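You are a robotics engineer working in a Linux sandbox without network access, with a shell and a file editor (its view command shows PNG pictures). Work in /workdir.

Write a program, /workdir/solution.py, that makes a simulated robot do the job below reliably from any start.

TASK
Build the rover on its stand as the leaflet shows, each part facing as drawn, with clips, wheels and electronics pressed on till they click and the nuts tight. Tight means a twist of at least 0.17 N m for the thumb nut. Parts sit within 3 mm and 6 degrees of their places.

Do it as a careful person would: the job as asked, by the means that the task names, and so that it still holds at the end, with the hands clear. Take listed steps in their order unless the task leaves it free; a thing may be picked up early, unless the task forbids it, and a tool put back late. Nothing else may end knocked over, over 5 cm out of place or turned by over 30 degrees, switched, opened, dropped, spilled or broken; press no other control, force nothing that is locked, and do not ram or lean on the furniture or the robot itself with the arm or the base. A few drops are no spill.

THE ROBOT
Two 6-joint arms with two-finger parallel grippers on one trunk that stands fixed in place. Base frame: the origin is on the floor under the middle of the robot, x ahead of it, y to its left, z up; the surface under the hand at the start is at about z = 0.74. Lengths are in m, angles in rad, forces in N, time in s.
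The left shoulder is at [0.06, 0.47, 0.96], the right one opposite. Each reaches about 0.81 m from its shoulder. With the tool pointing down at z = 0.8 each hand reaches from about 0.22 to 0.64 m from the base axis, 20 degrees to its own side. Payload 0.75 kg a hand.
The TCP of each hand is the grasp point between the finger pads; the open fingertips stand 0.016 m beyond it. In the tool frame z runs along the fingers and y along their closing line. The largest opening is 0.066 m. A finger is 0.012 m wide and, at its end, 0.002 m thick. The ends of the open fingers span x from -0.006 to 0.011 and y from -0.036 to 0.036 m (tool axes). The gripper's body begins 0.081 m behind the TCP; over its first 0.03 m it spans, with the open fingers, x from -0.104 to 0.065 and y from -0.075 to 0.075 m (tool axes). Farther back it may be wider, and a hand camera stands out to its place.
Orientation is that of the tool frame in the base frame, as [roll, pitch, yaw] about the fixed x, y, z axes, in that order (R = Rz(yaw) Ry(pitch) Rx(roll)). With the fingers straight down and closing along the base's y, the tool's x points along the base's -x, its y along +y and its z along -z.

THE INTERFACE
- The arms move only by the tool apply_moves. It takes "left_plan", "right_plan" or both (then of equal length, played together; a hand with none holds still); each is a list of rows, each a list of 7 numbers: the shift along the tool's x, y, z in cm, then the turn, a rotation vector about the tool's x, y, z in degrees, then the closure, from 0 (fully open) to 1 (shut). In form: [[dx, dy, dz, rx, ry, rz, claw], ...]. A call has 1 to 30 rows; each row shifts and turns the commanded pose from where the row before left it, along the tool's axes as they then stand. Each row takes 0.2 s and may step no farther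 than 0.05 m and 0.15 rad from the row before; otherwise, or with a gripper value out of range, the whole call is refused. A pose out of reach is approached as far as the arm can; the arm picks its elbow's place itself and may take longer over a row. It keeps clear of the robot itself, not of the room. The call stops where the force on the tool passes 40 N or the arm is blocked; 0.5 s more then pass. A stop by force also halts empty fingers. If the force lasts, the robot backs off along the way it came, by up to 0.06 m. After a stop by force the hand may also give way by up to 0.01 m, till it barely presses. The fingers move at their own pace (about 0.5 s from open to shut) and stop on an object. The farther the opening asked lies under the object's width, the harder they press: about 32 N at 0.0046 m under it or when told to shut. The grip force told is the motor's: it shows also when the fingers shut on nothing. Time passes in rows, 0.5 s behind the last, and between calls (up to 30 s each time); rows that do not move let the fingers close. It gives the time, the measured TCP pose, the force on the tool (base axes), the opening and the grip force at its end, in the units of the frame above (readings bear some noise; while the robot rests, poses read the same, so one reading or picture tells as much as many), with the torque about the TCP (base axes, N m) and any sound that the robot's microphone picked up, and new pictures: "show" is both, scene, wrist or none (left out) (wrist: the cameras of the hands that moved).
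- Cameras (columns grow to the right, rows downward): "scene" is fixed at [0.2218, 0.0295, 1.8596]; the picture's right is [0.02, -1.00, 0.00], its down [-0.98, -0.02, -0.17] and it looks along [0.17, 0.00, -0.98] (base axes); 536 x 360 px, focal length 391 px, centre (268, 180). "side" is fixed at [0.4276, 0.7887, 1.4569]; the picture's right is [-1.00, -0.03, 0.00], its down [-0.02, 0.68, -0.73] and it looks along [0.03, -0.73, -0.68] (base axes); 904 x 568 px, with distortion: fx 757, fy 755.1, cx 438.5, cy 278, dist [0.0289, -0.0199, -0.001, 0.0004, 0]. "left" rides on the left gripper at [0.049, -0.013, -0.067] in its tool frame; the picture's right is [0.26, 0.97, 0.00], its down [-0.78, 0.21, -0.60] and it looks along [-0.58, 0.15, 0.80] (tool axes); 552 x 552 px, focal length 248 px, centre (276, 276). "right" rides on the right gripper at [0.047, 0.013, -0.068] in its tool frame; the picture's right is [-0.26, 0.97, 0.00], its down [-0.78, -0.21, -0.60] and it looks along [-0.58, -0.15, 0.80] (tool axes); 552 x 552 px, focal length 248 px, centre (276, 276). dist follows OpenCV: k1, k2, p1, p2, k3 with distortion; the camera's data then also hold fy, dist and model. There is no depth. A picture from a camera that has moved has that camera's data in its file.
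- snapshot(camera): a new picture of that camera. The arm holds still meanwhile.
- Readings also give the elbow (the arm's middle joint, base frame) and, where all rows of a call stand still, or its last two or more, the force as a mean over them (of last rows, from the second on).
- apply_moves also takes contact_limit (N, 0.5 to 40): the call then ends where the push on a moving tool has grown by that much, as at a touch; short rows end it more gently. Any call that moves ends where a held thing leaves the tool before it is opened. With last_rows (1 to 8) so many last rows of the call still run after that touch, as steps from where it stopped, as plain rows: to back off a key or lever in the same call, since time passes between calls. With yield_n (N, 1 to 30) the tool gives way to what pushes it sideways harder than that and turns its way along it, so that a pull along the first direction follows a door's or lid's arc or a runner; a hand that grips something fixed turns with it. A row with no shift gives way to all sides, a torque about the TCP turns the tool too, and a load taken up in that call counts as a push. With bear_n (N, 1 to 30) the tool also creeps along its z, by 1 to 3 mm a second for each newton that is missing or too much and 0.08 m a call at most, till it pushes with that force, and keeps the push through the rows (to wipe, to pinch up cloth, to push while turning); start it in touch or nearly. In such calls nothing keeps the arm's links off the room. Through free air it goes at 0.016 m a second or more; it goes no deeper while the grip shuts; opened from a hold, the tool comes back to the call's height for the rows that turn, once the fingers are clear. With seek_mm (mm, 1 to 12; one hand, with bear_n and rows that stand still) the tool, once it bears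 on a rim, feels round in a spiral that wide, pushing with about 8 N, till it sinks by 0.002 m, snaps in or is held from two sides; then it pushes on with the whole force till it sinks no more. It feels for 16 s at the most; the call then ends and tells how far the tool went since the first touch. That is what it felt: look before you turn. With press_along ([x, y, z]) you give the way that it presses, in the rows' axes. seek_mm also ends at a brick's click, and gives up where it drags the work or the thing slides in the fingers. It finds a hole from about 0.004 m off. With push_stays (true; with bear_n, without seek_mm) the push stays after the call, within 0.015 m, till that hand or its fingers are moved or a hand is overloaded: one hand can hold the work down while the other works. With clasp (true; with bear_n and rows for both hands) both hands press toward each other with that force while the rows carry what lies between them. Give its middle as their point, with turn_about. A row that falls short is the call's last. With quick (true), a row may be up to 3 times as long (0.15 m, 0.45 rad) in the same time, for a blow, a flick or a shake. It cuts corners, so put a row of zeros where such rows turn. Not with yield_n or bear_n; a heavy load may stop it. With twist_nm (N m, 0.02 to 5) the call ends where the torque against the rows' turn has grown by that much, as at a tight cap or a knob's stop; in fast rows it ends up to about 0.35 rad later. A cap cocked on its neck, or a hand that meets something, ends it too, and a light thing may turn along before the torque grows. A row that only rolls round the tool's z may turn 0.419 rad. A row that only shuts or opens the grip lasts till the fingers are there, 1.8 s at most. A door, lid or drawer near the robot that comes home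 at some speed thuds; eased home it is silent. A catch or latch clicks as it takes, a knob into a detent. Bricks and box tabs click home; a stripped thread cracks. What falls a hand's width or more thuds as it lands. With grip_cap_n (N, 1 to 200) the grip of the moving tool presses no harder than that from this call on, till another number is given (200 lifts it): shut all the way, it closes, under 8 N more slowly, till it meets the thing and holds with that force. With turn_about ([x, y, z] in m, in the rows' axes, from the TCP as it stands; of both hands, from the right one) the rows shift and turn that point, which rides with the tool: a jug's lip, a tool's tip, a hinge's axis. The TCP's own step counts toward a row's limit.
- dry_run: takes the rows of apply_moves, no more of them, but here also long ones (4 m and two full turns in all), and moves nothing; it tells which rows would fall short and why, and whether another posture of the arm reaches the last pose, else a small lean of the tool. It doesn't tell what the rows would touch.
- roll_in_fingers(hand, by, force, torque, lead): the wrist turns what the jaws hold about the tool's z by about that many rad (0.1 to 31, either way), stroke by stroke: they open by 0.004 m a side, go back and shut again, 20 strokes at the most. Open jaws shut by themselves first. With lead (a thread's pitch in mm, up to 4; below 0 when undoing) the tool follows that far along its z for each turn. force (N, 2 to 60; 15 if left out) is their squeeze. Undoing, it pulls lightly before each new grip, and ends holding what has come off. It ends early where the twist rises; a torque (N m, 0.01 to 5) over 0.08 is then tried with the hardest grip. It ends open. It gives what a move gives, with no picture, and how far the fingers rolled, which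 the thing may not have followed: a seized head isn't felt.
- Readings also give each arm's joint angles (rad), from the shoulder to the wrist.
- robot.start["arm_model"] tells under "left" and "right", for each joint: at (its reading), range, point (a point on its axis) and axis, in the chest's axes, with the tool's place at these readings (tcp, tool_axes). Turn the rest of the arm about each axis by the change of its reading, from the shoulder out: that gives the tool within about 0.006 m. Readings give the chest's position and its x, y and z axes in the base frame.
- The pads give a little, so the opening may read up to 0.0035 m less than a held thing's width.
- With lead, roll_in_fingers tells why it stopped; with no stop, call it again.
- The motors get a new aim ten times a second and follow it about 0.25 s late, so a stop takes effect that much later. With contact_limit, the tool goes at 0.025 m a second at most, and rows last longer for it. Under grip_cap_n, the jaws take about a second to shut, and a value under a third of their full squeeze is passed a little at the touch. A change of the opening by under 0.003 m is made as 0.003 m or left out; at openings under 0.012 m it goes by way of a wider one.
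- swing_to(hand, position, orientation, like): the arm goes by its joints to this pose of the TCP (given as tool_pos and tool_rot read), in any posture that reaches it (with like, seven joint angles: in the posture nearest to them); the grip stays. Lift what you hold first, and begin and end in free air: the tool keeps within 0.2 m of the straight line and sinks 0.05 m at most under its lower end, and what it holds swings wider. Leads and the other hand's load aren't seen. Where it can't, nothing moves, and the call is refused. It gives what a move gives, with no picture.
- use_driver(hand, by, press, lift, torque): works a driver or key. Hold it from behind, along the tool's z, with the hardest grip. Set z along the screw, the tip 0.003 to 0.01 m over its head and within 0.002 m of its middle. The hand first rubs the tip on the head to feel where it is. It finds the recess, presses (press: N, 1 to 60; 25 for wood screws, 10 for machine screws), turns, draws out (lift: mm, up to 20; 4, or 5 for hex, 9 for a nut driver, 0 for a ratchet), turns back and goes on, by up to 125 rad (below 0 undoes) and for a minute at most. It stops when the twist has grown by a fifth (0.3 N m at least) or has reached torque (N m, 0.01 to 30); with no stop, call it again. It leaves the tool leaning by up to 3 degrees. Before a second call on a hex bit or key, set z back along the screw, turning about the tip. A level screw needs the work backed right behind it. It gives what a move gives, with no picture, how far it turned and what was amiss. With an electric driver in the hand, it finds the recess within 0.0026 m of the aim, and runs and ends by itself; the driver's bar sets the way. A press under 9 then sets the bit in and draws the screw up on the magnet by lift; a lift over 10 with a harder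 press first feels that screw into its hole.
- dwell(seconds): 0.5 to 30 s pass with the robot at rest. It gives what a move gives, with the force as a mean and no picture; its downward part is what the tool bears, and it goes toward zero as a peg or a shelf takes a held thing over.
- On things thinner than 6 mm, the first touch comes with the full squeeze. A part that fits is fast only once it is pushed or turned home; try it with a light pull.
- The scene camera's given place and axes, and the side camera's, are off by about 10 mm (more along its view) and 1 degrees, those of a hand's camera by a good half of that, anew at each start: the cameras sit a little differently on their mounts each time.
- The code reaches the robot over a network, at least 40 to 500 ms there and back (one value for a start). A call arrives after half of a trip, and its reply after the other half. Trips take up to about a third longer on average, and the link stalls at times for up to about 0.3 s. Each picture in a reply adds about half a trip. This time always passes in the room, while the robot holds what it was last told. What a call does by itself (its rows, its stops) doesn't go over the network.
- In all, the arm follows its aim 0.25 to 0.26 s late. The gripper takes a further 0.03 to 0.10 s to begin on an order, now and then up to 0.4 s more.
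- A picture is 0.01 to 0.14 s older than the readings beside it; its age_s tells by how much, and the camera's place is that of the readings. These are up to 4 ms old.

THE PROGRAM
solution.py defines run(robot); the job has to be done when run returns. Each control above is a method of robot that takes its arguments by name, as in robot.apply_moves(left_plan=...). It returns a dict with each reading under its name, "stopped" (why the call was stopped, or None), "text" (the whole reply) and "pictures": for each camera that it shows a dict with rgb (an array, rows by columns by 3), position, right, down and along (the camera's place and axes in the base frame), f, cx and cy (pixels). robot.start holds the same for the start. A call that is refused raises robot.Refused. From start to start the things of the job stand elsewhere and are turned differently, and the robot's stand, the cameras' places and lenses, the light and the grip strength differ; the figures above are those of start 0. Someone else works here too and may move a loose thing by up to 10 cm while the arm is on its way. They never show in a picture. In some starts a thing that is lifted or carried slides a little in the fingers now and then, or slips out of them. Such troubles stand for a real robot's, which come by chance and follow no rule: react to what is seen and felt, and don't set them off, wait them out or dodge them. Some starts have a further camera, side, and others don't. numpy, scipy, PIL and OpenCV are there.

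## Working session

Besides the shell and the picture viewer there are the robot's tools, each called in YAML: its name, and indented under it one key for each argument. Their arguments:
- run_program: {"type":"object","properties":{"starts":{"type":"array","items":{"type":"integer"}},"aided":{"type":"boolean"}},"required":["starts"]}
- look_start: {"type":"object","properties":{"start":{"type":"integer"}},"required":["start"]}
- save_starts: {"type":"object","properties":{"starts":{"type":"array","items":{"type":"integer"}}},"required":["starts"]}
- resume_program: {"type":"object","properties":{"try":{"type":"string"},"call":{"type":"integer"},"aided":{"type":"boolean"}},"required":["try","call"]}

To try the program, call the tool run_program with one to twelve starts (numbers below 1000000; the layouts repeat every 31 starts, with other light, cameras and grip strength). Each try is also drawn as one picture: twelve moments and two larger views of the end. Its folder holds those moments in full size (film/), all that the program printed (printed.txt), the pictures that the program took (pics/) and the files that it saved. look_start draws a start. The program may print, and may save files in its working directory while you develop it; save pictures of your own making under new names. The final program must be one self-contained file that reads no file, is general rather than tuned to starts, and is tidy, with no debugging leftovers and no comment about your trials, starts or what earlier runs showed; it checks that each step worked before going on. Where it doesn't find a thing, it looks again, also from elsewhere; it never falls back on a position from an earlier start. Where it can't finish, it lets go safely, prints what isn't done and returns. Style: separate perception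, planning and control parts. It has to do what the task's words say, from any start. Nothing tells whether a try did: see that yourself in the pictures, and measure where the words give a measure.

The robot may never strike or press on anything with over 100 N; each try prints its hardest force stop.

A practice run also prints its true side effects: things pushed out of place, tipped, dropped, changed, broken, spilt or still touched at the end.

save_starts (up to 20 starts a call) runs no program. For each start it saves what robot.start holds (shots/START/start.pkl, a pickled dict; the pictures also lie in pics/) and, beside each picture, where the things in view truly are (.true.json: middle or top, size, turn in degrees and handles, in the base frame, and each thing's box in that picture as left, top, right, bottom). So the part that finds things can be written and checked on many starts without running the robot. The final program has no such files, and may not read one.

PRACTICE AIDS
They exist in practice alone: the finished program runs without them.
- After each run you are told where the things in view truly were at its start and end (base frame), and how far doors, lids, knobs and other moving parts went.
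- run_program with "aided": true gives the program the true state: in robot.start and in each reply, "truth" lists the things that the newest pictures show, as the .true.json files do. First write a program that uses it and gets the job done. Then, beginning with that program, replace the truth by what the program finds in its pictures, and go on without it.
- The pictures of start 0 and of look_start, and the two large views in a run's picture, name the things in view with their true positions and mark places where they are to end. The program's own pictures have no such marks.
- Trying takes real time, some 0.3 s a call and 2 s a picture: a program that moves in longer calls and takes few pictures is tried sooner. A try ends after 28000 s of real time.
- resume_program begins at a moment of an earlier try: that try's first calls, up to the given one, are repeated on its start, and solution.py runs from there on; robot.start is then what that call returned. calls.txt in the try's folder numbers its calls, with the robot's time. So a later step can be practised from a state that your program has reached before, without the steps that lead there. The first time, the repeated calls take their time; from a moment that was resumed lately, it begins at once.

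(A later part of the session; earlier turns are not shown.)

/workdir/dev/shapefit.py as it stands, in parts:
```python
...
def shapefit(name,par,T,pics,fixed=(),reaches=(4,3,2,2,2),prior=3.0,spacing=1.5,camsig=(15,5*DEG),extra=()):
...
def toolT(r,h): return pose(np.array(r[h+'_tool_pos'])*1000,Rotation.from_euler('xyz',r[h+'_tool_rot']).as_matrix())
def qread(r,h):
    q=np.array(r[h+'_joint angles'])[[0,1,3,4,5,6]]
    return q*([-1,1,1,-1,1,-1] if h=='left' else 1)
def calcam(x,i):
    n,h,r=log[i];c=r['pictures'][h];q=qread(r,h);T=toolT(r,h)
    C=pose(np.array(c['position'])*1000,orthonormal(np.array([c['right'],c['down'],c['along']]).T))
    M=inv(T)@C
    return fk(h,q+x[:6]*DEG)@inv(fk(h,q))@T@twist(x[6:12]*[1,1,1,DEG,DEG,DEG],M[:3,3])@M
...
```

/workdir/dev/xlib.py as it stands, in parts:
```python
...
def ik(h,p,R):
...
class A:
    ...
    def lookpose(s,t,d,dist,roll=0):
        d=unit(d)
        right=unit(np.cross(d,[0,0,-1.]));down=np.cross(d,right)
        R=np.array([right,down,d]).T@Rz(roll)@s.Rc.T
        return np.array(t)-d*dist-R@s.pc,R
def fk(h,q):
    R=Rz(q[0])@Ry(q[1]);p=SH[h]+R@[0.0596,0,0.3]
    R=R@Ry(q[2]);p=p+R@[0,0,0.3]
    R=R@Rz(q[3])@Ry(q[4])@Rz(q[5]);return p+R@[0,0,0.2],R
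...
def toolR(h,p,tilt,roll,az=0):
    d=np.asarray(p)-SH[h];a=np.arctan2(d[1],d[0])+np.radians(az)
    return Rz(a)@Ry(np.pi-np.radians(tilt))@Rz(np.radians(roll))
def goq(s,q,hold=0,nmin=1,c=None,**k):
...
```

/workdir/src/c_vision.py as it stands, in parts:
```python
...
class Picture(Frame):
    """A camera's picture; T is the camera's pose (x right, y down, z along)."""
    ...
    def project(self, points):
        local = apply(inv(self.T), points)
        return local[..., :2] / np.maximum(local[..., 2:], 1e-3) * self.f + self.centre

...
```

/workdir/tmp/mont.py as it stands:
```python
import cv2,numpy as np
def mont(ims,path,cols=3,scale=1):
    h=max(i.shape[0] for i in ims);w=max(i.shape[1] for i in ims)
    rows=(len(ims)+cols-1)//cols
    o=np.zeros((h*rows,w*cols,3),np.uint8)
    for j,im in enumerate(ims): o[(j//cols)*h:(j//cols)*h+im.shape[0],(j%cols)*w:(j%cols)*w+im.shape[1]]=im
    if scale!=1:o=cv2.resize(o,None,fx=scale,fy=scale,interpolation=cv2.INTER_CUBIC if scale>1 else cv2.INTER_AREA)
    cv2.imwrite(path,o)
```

View /workdir/tmp/a.png

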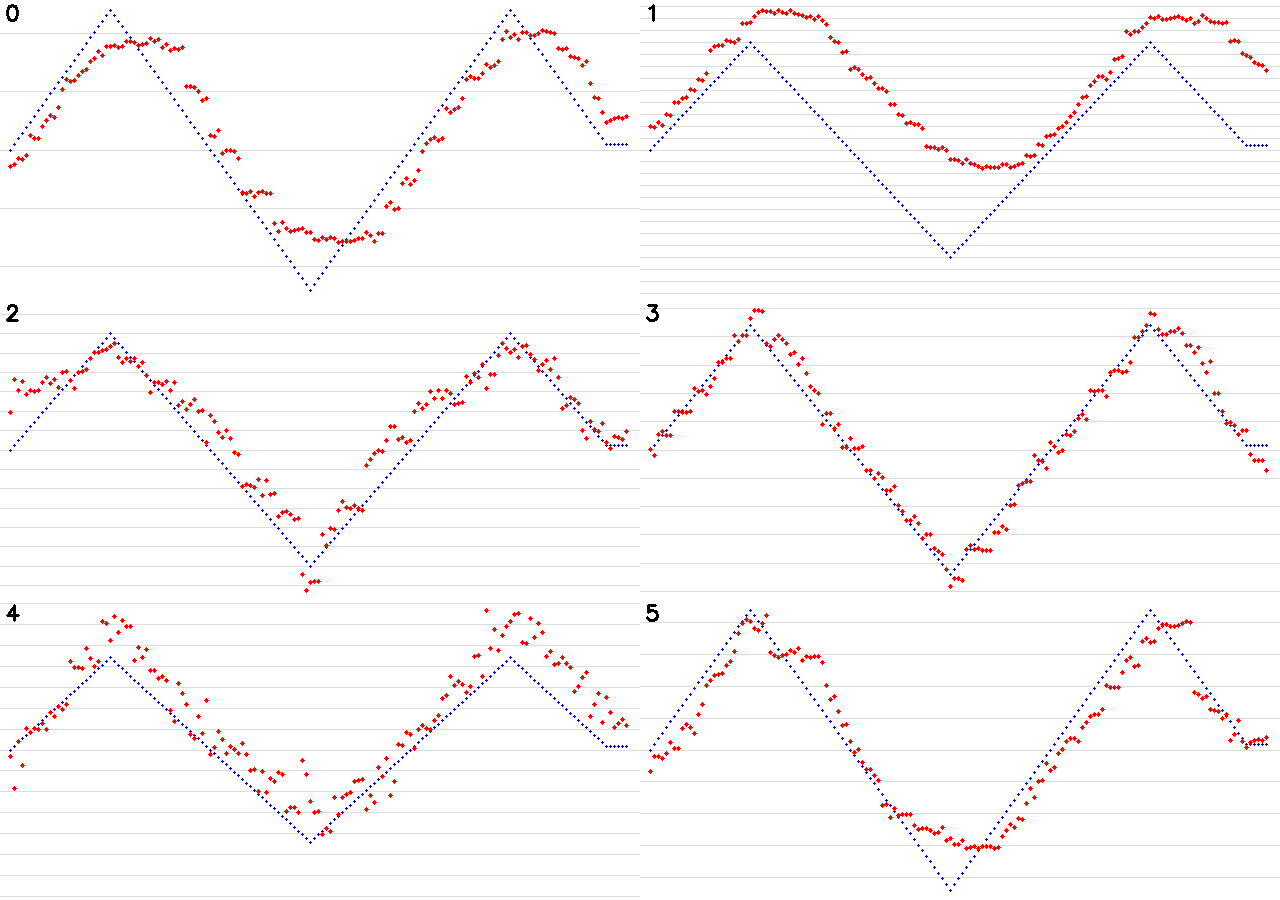

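View /workdir/tmp/b.png

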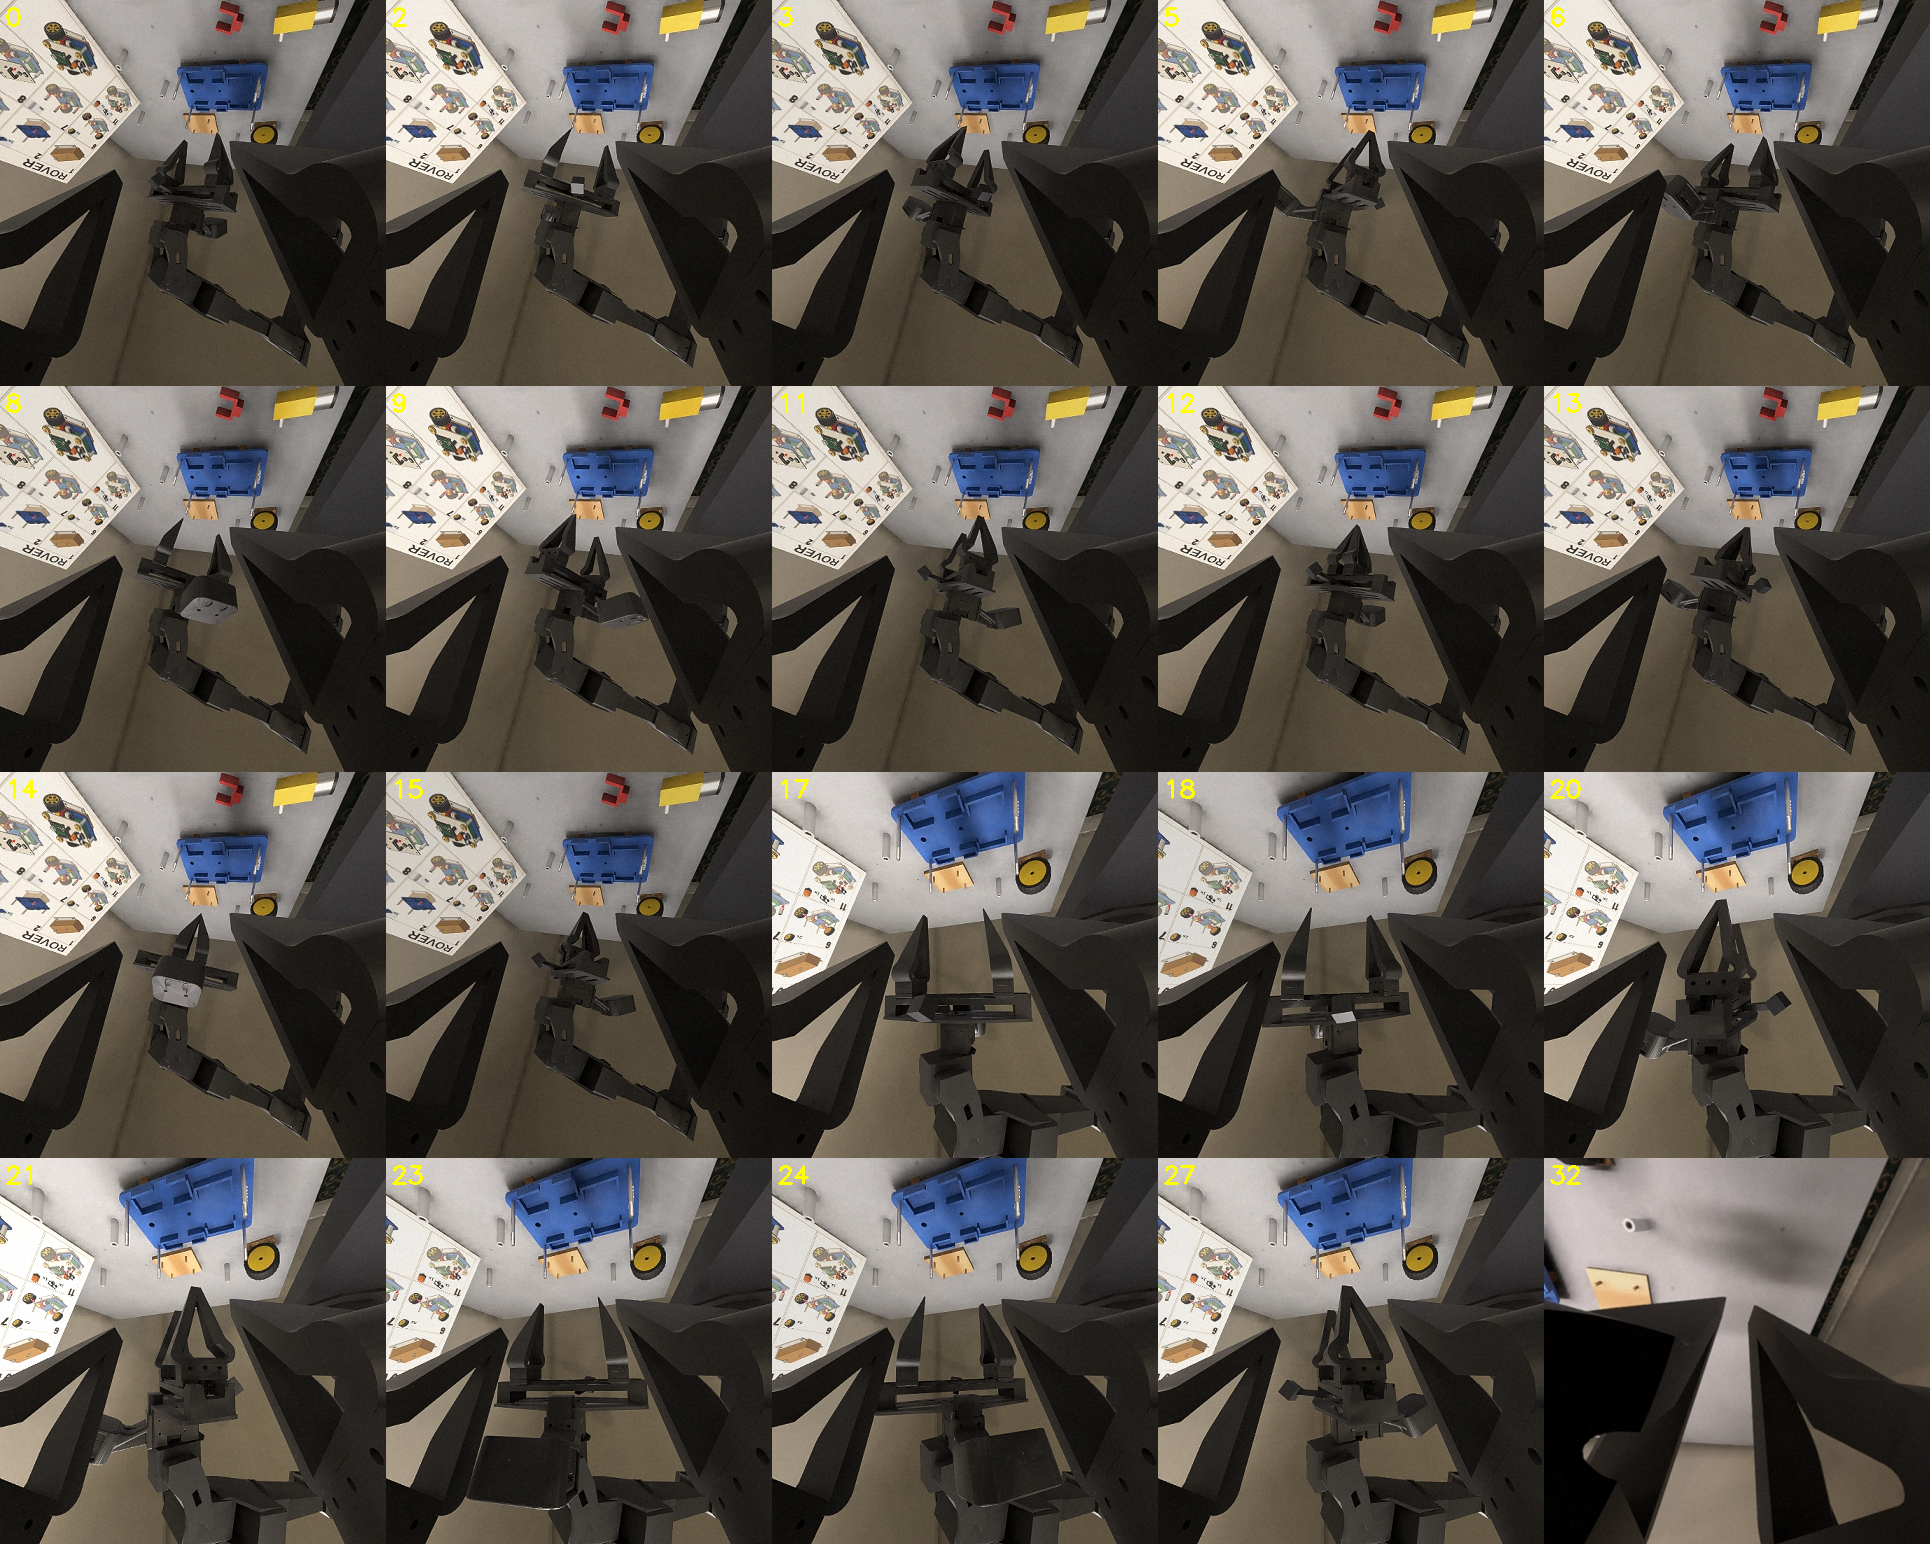

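```bash
cd /workdir; python3 - <<'E'
import pickle,numpy as np,cv2,sys
sys.path.insert(0,'dev');from xlib import *
rec=pickle.load(open('runs/009_start23/rec.pkl','rb'))
qc=np.array([r[0] for r in rec]);qm=np.array([r[1] for r in rec]);qr=np.array([r[2] for r in rec]);q0=qc[0]
np.set_printoptions(precision=1,suppress=True,linewidth=220)
print('ik - reading',((qm-qr)*1000).mean(0),((qm-qr)*1000).std(0))
for j in (1,2,4):
    print(j,'cmd',(qc[50:80,j]-q0[j])*1000);print('ik ',(qm[50:80,j]-q0[j])*1000);print('rd ',(qr[50:80,j]-q0[j])*1000)
print((qm[148:]-q0)*1000);print((qr[148:]-q0)*1000)
P=np.array([fk('left',q)[0] for q in qm])*1000;Pc=np.array([fk('left',q)[0] for q in qc])*1000
print((P-Pc)[50:80].T);print(P[148:])
E
grep -n "" runs/009_start23/calls.txt | sed -n 60,62p | cut -c1-400
```

```text
ik - reading [ 0.  -1.   0.8 -0.2 -0.7 -0.8] [0.6 1.  1.6 0.8 1.3 0.9]
1 cmd [  0.   -1.8  -3.6  -5.4  -7.2  -9.  -10.8 -12.6 -14.4 -16.2 -18.  -19.8 -21.6 -23.4 -25.2 -27.  -28.8 -30.6 -32.4 -34.2 -36.  -37.8 -39.6 -41.4 -43.2 -45.  -43.2 -41.4 -39.6 -37.8]
ik  [34.  34.4 33.7 31.6 30.2 30.6 27.9 25.9 25.8 24.6 19.  19.  15.  14.6 11.1 11.4 10.6 10.7  8.8  1.3  1.2  1.2  0.2  1.2 -0.  -4.  -4.  -4.4 -5.6 -3.9]
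rd  [36.9 36.9 34.9 30.9 30.9 30.9 27.9 25.9 25.9 24.9 18.9 18.9 15.9 15.9 13.9 11.9 11.9 11.9 10.9  3.9  3.9  1.9  1.9  1.9  1.9 -2.1 -3.1 -3.1 -3.1 -3.1]
2 cmd [  0.   -1.2  -2.4  -3.6  -4.8  -6.   -7.2  -8.4  -9.6 -10.8 -12.  -13.2 -14.4 -15.6 -16.8 -18.  -19.2 -20.4 -21.6 -22.8 -24.  -25.2 -26.4 -27.6 -28.8 -30.  -28.8 -27.6 -26.4 -25.2]
ik  [  9.    7.4   4.5   3.1   5.1   3.   -0.6  -1.1  -9.4  -9.   -9.1  -9.6  -7.6 -11.7  -7.9 -11.4 -11.3 -17.2 -16.1 -15.9 -16.7 -18.  -17.8 -32.2 -36.2 -34.3 -34.1 -34.  -21.9 -24.7]
rd  [  5.5   5.5   3.5   3.5   3.5   3.5  -1.5  -1.5  -8.5  -8.5  -8.5  -8.5  -8.5 -12.5 -12.5 -12.5 -13.5 -17.5 -19.5 -19.5 -19.5 -19.5 -20.5 -31.5 -36.5 -36.5 -34.5 -34.5 -24.5 -24.5]
4 cmd [  0.   -0.9  -1.8  -2.6  -3.5  -4.4  -5.3  -6.2  -7.   -7.9  -8.8  -9.7 -10.6 -11.4 -12.3 -13.2 -14.1 -15.  -15.8 -16.7 -17.6 -18.5 -19.4 -20.2 -21.1 -22.  -21.1 -20.2 -19.4 -18.5]
ik  [ -1.2   0.6   4.3   2.4  -0.9   0.8   0.1  -0.9   1.5  -1.1  -5.   -4.7  -9.9  -5.2 -10.1  -6.9  -7.5  -5.5  -6.  -14.7 -13.8 -13.8 -15.   -2.5  -5.8 -12.2 -15.  -14.7 -20.1 -18.8]
rd  [  2.3   2.3   3.3   2.3   2.3   2.3   2.3   0.3   2.3  -1.7  -4.7  -4.7  -8.7  -4.7  -6.7  -4.7  -4.7  -4.7  -3.7 -11.7 -11.7 -11.7 -11.7  -3.7  -6.7 -10.7 -13.7 -13.7 -18.7 -18.7]
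[[ 3.2 40.6  6.9  3.4  6.6  1.3]
 [ 2.3 39.6  2.   3.5 12.5  0.4]
 [ 2.6 38.7  0.4 -0.9  9.1  1.3]
 [ 2.7 36.5  3.5 -1.9  5.4  1.5]
 [ 2.8 36.   3.2 -1.9  6.2  1.6]
 [ 2.7 35.3  2.7 -1.9  7.3  1.5]
 [ 2.9 33.1  4.7 -3.6  6.   2. ]]
[[ 2.7 41.9  5.5  3.   8.3  1.9]
 [ 2.7 41.9 -0.5  3.  14.3  1.9]
 [ 2.7 37.9  1.5 -2.   8.3  1.9]
 [ 2.7 37.9  3.5 -2.   5.3  1.9]
 [ 2.7 36.9  3.5 -2.   5.3  1.9]
 [ 2.7 34.9  5.5 -2.   5.3  1.9]
 [ 2.7 32.9  5.5 -2.   5.3  1.9]]
[[ -1.8  -2.2  -2.   -2.2  -2.5  -2.5  -1.9  -1.8  -2.   -2.   -1.3  -1.3  -1.1  -1.3  -1.4  -1.3  -2.1  -1.9  -2.   -0.7  -0.8  -0.9  -0.8  -0.4   0.2   0.5   0.8   0.7  -0.3   0.6]
 [  3.3   3.7   4.6   3.9   3.9   4.5   4.1   4.4   2.7   2.7   2.7   3.2   3.    3.5   3.6   4.2   3.8   3.4   4.    3.1   3.7   3.8   4.2   4.3   3.3   2.8   1.8   1.2   1.7   1.6]
 [-21.7 -22.9 -23.  -22.8 -24.  -25.  -23.9 -24.  -22.8 -23.6 -21.8 -23.1 -22.8 -22.8 -23.4 -23.9 -25.  -24.6 -25.3 -22.4 -23.6 -24.6 -25.6 -23.2 -22.6 -22.3 -20.8 -19.1 -20.8 -19.4]]
[[458.1  85.3 895.2]
 [457.8  84.9 897.2]
 [458.1  83.6 898.2]
 [458.1  83.4 898.5]
 [458.1  83.5 898.9]
 [458.   83.5 899.4]
 [457.8  83.4 900. ]]
60:60 59.2 s apply_moves
61:61 60.4 s apply_moves
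62:62 61.3 s apply_moves
```

```bash
cd /workdir
cat > tmp/g1.py <<'E'
exec(open('dev/shapefit.py').read())
log=pickle.load(open('runs/009_start23/log.pkl','rb'))
xl=np.load('dev/cal_left.npy');xr=np.load('dev/cal_right.npy')
def tool(x,r,h): q=qread(r,h);return fk(h,q+x[:6]*DEG)@inv(fk(h,q))@toolT(r,h)
def P_(i):
    p=Picture(log[i][2]['pictures']['right']);p.T=inv(tool(xl,log[i][2],'left'))@calcam(xr,i);p.i=i;return p
def ortho(p,f,u,z,sc,gam=.5):
    U,Z=np.meshgrid(np.arange(*u,1/sc),np.arange(*z,1/sc));uv=p.project(f(U,Z)).astype('f4')
    im=cv2.remap(p.rgb[...,::-1].copy(),uv,None,cv2.INTER_CUBIC);im=(255*(im/255.)**gam).astype('u1')
    for k in range(-300,300,10):
        col=(0,255,255) if k==0 else (0,0,255) if k%50==0 else (255,255,255)
        if u[0]<k<u[1]: im[::5,int((k-u[0])*sc)]=col
        if z[0]<k<z[1]: im[int((k-z[0])*sc),::5]=col
    return im
if __name__=='__main__':
    print(xl,xr)
    for i in range(15,27):print(i,P_(i).T[:3,3])
    ims=[ortho(P_(i),lambda U,Z:np.stack([U*0+x,U,Z],-1),(-90,90),(-150,30),3.5) for i,x in ((18,10),(23,-5))]
    ims+=[ortho(P_(i),lambda U,Z:np.stack([U,U*0+y,Z],-1),(-120,80),(-150,30),3.5) for i,y in ((21,-34*np.sign(-P_(21).T[1,3])),(21,0))]
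    mont(ims,'tmp/a.png',2)
E
python3 tmp/g1.py
```

```text
[ -0.81   0.06   0.4    0.74  -1.2    2.35 -10.92   3.7    8.21  -0.07  -0.38   0.39   0.6   -0.46   0.57   0.17   0.07  -0.12] [ 0.82 -0.43  0.11 -1.23 -0.7   3.86 -3.81 10.38 -3.62 -0.34  0.16  0.37  1.66  0.39 -1.03 -6.61  1.58  0.06]Traceback (most recent call last):
  File "/workdir/tmp/g1.py", line 17, in <module>
    for i in range(15,27):print(i,P_(i).T[:3,3])
                                  ~~^^^
  File "/workdir/tmp/g1.py", line 6, in P_
    p=Picture(log[i][2]['pictures']['right']);p.T=inv(tool(xl,log[i][2],'left'))@calcam(xr,i);p.i=i;return p
                                                      ~~~~^^^^^^^^^^^^^^^^^^^^^
  File "/workdir/tmp/g1.py", line 4, in tool
    def tool(x,r,h): q=qread(r,h);return fk(h,q+x[:6]*DEG)@inv(fk(h,q))@toolT(r,h)
                       ~~~~~^^^^^
  File "<string>", line 94, in qread
KeyError: 'left_joint angles'
```

View /workdir/tmp/a.png

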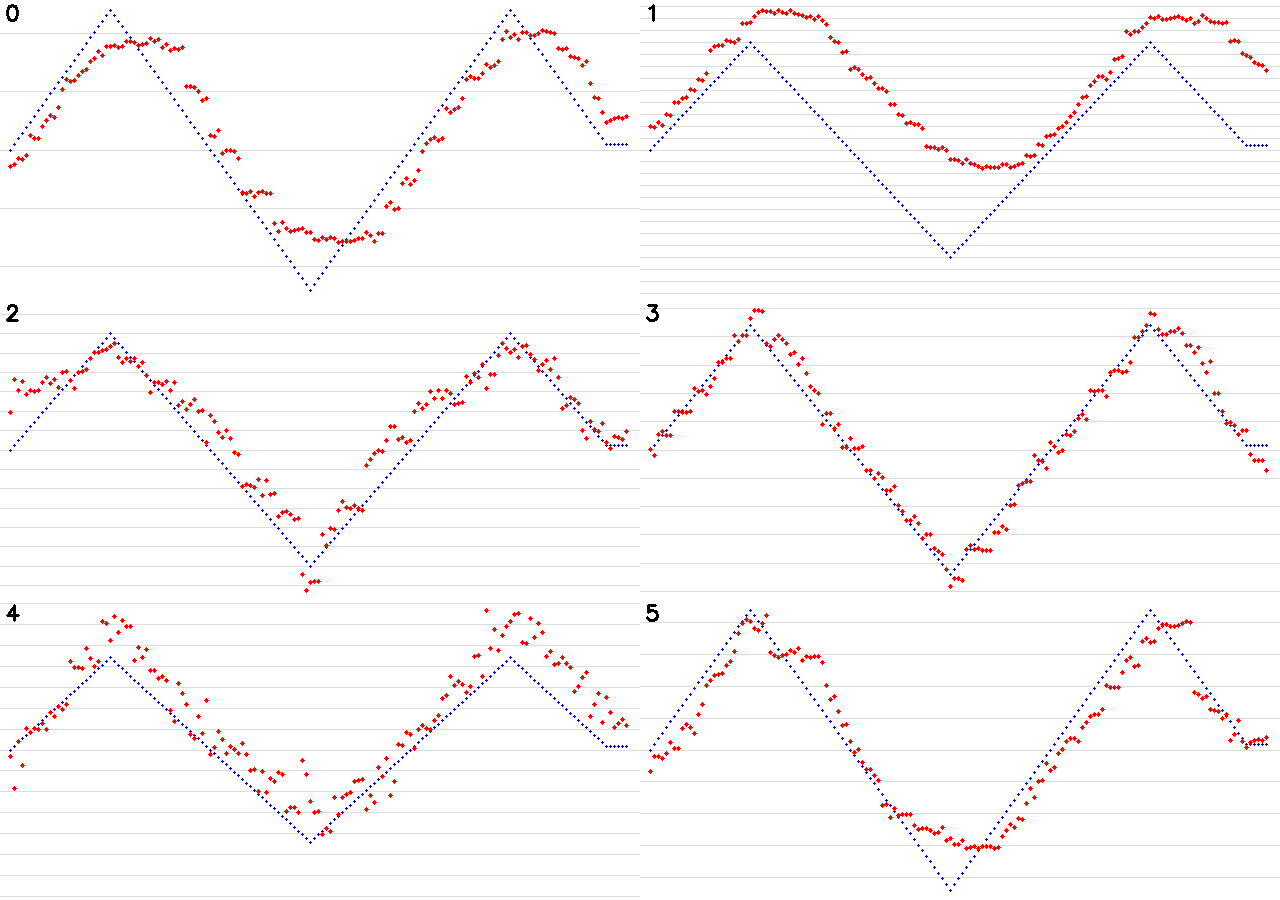

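```bash
cd /workdir; cat > dev/x4.py <<'E'
def run(robot):
    L=A(robot,'left');Rr=A(robot,'right')
    p=[0.25,-0.45,1.0];Rr.goq(ik('right',p,toolR('right',p,0,0)))
    log=[]
    p=np.array([0.36,0.12,0.93])
    def aim(t,d,dist):
        best=None
        for roll in range(0,360,15):
            pp,RR=Rr.lookpose(t,d,dist,np.radians(roll));q=ik('right',pp,RR)
            if q is None or q[4]<.3 or q[4]>2.1 or abs(q[3])>2.9 or abs(q[5])>2.9 or q[2]>3 or q[1]<-1.7:continue
            c=abs(q[3])+.3*abs(q[5])+abs(q[4]-1.3)
            if best is None or c<best[0]:best=(c,q)
        return best[1]
    def shot(roll,c):
        r=L.goq(ik('left',p,toolR('left',p,0,roll)),c=c,hold=4)
        r=dict(r);r['pictures']=robot.snapshot(camera='right')['pictures'];log.append(('grip','right',r))
    L.goq(ik('left',p,toolR('left',p,0,0)))
    Rr.goq(aim(p+[0,0,0.05],[0.3,1,-0.05],0.22))
    for roll in (-165,-122,-77,-32,13,58,103,148): shot(roll,0)
    L.goq(ik('left',p,toolR('left',p,0,0)),c=0,hold=3)
    Rr.goq(aim(p+[0,0,-0.03],[0.3,1,-0.45],0.16))
    for c in (0,1):
        for roll in (-165,-122,-77,-32,13,58,103,148)[::1-2*c]: shot(roll,c)
    for H,y in ((Rr,-.45),(L,.45)):
        p=[0.35,y,0.95]
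        for c in (0,.2,.4,.6,.8,1):
            r=H.goq(ik(H.h,p,toolR(H.h,p,-10,0)),c=c,hold=4,show='wrist');log.append(('own',H.h,r))
    pickle.dump(log,open('log.pkl','wb'))
E
cat dev/xlib.py dev/x4.py > solution.py
```

```text
(no output)
```

run_program:
  starts: [23]
  aided: true

```text
start 23: the program ran to its end; ended at 92 s after 66 calls; force stops 0; side effects: none; picture: runs/010_start23/film.png
truly, at the start (base frame, m): rover chassis middle [0.357, 0.157, 0.784], turned -92.0 degrees; upper deck middle [0.465, -0.215, 0.767], turned 112.0 degrees; rover battery middle [0.28, -0.018, 0.75], turned 21.0 degrees; rover motor middle [0.238, 0.063, 0.751], turned 23.0 degrees; rover motor middle [0.25, -0.149, 0.751], turned 148.0 degrees; tall spacer middle [0.612, 0.25, 0.761], turned -140.0 degrees; tall spacer middle [0.487, 0.151, 0.761], turned -4.0 degrees; tall spacer middle [0.547, 0.078, 0.761], turned 103.0 degrees; tall spacer middle [0.33, 0.336, 0.761], turned 149.0 degrees; rover wheel middle [0.258, 0.294, 0.776], turned -171.0 degrees; motor clip middle [0.335, 0.048, 0.748], turned -112.0 degrees; rover wheel middle [0.267, -0.266, 0.776], turned 30.0 degrees; motor clip middle [0.235, -0.394, 0.748], turned 174.0 degrees; thumb nut middle [0.568, -0.437, 0.746], turned -140.0 degrees; thumb nut middle [0.614, -0.351, 0.746], turned 77.0 degrees; thumb nut middle [0.457, -0.41, 0.746], turned 39.0 degrees
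truly, at the end (base frame, m): rover chassis middle [0.357, 0.157, 0.784], turned -92.0 degrees; upper deck middle [0.465, -0.215, 0.767], turned 112.0 degrees; rover battery middle [0.28, -0.018, 0.75], turned 21.0 degrees; rover motor middle [0.238, 0.063, 0.751], turned 23.0 degrees; rover motor middle [0.25, -0.149, 0.751], turned 148.0 degrees; tall spacer middle [0.612, 0.25, 0.761], turned -140.0 degrees; tall spacer middle [0.487, 0.151, 0.761], turned -4.0 degrees; tall spacer middle [0.547, 0.078, 0.761], turned 103.0 degrees; tall spacer middle [0.33, 0.336, 0.761], turned 149.0 degrees; rover wheel middle [0.258, 0.294, 0.776], turned -171.0 degrees; motor clip middle [0.335, 0.048, 0.748], turned -112.0 degrees; rover wheel middle [0.267, -0.266, 0.776], turned 30.0 degrees; motor clip middle [0.235, -0.394, 0.748], turned 174.0 degrees; thumb nut middle [0.568, -0.437, 0.746], turned -140.0 degrees; thumb nut middle [0.614, -0.351, 0.746], turned 77.0 degrees; thumb nut middle [0.457, -0.41, 0.746], turned 39.0 degrees
angles: [0.855, 0.401, 0.0, 1.452, 0.0, 1.288, 1.646]
left_elbow: [0.173, 0.3402, 1.213]
right_tool_pos: [0.3398, 0.0509, 0.9309]
right_tool_rot: [-2.981, 0.508, -1.555]
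right_ft_force: [-0.6, -2.0, 2.0]
right_torque: [0.23, -0.08, 0.04]
right_width: 0.026
right_gripper_force: 0.1
right_joint angles: [1.04, 0.536, 0.0, 1.319, 0.162, 0.773, -0.593]
right_elbow: [0.1639, -0.294, 1.187]
right hand out of reach, approached as far as the arm can: row 1 (row 1: the arm would meet the other arm; short by 0.045 m and 0.105 rad)
right joints allow a turn about the tool's z of: [0.0, -2.443]
chest position: [0.0002, 0.0001, 0.96]
chest axes: [[1.0, 0.0, 0.0], [0.0, 1.0, 0.0], [0.0, 0.0, 1.0]]
time_s: 76.3
left_tool_pos: [0.3608, 0.1221, 0.9291]
left_tool_rot: [3.142, -0.002, -2.351]
left_ft_force: [-0.3, 0.8, -0.3]
left_torque: [0.09, -0.05, -0.07]
left_width: 0.0
left_gripper_force: 23.0
left_joint angles: [0.857, 0.401, 0.0, 1.452, 0.003, 1.288, 1.646]
left_elbow: [0.173, 0.3402, 1.213]
right_tool_pos: [0.3385, 0.0509, 0.9306]
right_tool_rot: [-2.99, 0.508, -1.557]
right_ft_force: [-3.4, -6.1, -0.5]
right_torque: [0.32, -0.13, -0.02]
right_width: 0.013
right_gripper_force: 0.0
right_joint angles: [1.04, 0.536, 0.0, 1.319, 0.169, 0.778, -0.597]
right_elbow: [0.1639, -0.294, 1.187]
right hand out of reach, approached as far as the arm can: row 1 (row 1: the arm would meet the other arm; short by 0.045 m and 0.105 rad)
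right joints allow a turn about the tool's z of: [0.0, -2.443]
chest position: [0.0002, 0.0001, 0.96]
chest axes: [[1.0, 0.0, 0.0], [0.0, 1.0, 0.0], [0.0, 0.0, 1.0]]
time_s: 78.0
left_tool_pos: [0.3608, 0.122, 0.9292]
left_tool_rot: [3.142, -0.002, -2.351]
left_ft_force: [0.3, 0.5, -1.3]
left_torque: [0.1, -0.06, -0.06]
left_width: 0.0
left_gripper_force: 23.5
left_joint angles: [0.857, 0.401, 0.0, 1.452, 0.003, 1.288, 1.646]
left_elbow: [0.173, 0.3402, 1.213]
right_tool_pos: [0.3382, 0.0506, 0.9307]
right_tool_rot: [-2.991, 0.504, -1.557]
right_ft_force: [-5.7, -9.9, -0.5]
right_torque: [0.39, -0.1, -0.05]
right_width: 0.0
right_gripper_force: 23.3
right_joint angles: [1.04, 0.538, 0.0, 1.316, 0.169, 0.785, -0.597]
right_elbow: [0.1639, -0.294, 1.187]
right hand out of reach, approached as far as the arm can: row 1 (row 1: the arm would meet the other arm; short by 0.044 m and 0.105 rad)
right joints allow a turn about the tool's z of: [0.0, -2.443]
chest position: [0.0002, 0.0001, 0.96]
chest axes: [[1.0, 0.0, 0.0], [0.0, 1.0, 0.0], [0.0, 0.0, 1.0]]
```

```bash
cd /workdir; rm -f tmp/a.png; sed -i 's/009_start23/010_start23/; s/range(15,27)/range(24)/; s/((18,10),(23,-5))/((2,10),(6,-5))/; s/((21,-34\*np.sign(-P_(21).T\[1,3\])),(21,0))/((4,34*np.sign(P_(4).T[1,3])),(0,0))/' tmp/g1.py; python3 tmp/g1.py
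```

```text
[ -0.81   0.06   0.4    0.74  -1.2    2.35 -10.92   3.7    8.21  -0.07  -0.38   0.39   0.6   -0.46   0.57   0.17   0.07  -0.12] [ 0.82 -0.43  0.11 -1.23 -0.7   3.86 -3.81 10.38 -3.62 -0.34  0.16  0.37  1.66  0.39 -1.03 -6.61  1.58  0.06]
0 [159.41 149.46 -76.34]
1 [218.19   0.73 -76.66]
2 [ 154.33 -154.28  -76.93]
3 [  -0.23 -218.23  -76.48]
4 [-153.63 -154.97  -75.4 ]
5 [-217.86   -0.72  -74.22]
6 [-154.9   153.37  -74.46]
7 [ -1.8  217.53 -73.44]
8 [146.38 -11.54 -46.1 ]
9 [146.45 -11.44 -45.98]
10 [146.41 -11.27 -45.9 ]
11 [146.23 -11.19 -45.5 ]
12 [146.23 -11.04 -45.37]
13 [135.6  -55.52 -45.32]
14 [133.23 -61.39 -45.05]
15 [133.08 -61.82 -45.32]
16 [132.91 -62.06 -45.15]
17 [132.81 -62.29 -45.06]
18 [132.89 -62.23 -44.96]
19 [132.86 -62.41 -44.95]
20 [132.72 -62.69 -45.15]
21 [132.78 -62.19 -45.15]
22 [132.78 -62.21 -45.15]
23 [132.92 -62.21 -45.15]
```

View /workdir/tmp/a.png

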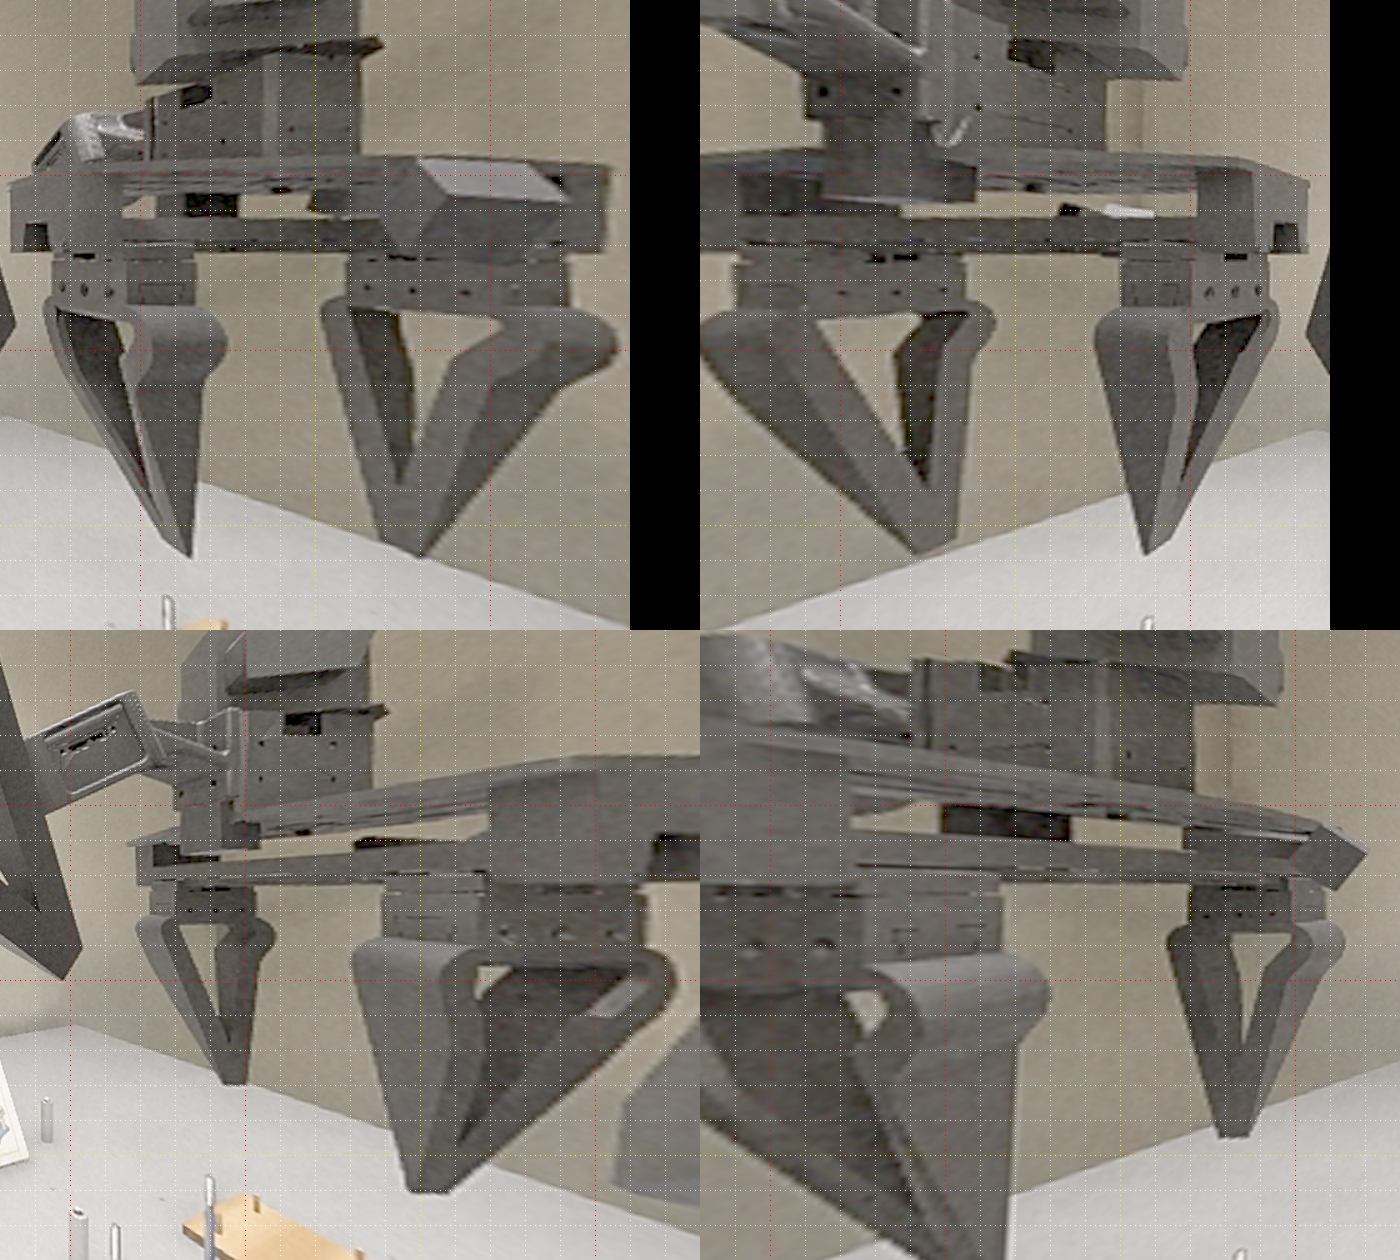

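```bash
cd /workdir; rm -f tmp/a.png; sed -i 's/range(24)/range(0)/; s/((2,10),(6,-5))/((1,10),(5,-5))/; s/((4,34\*np.sign(P_(4).T\[1,3\])),(0,0))/((3,-34),(7,0))/;s/print(xl,xr)/pass/' tmp/g1.py; python3 tmp/g1.py
```

```text
(no output)
```

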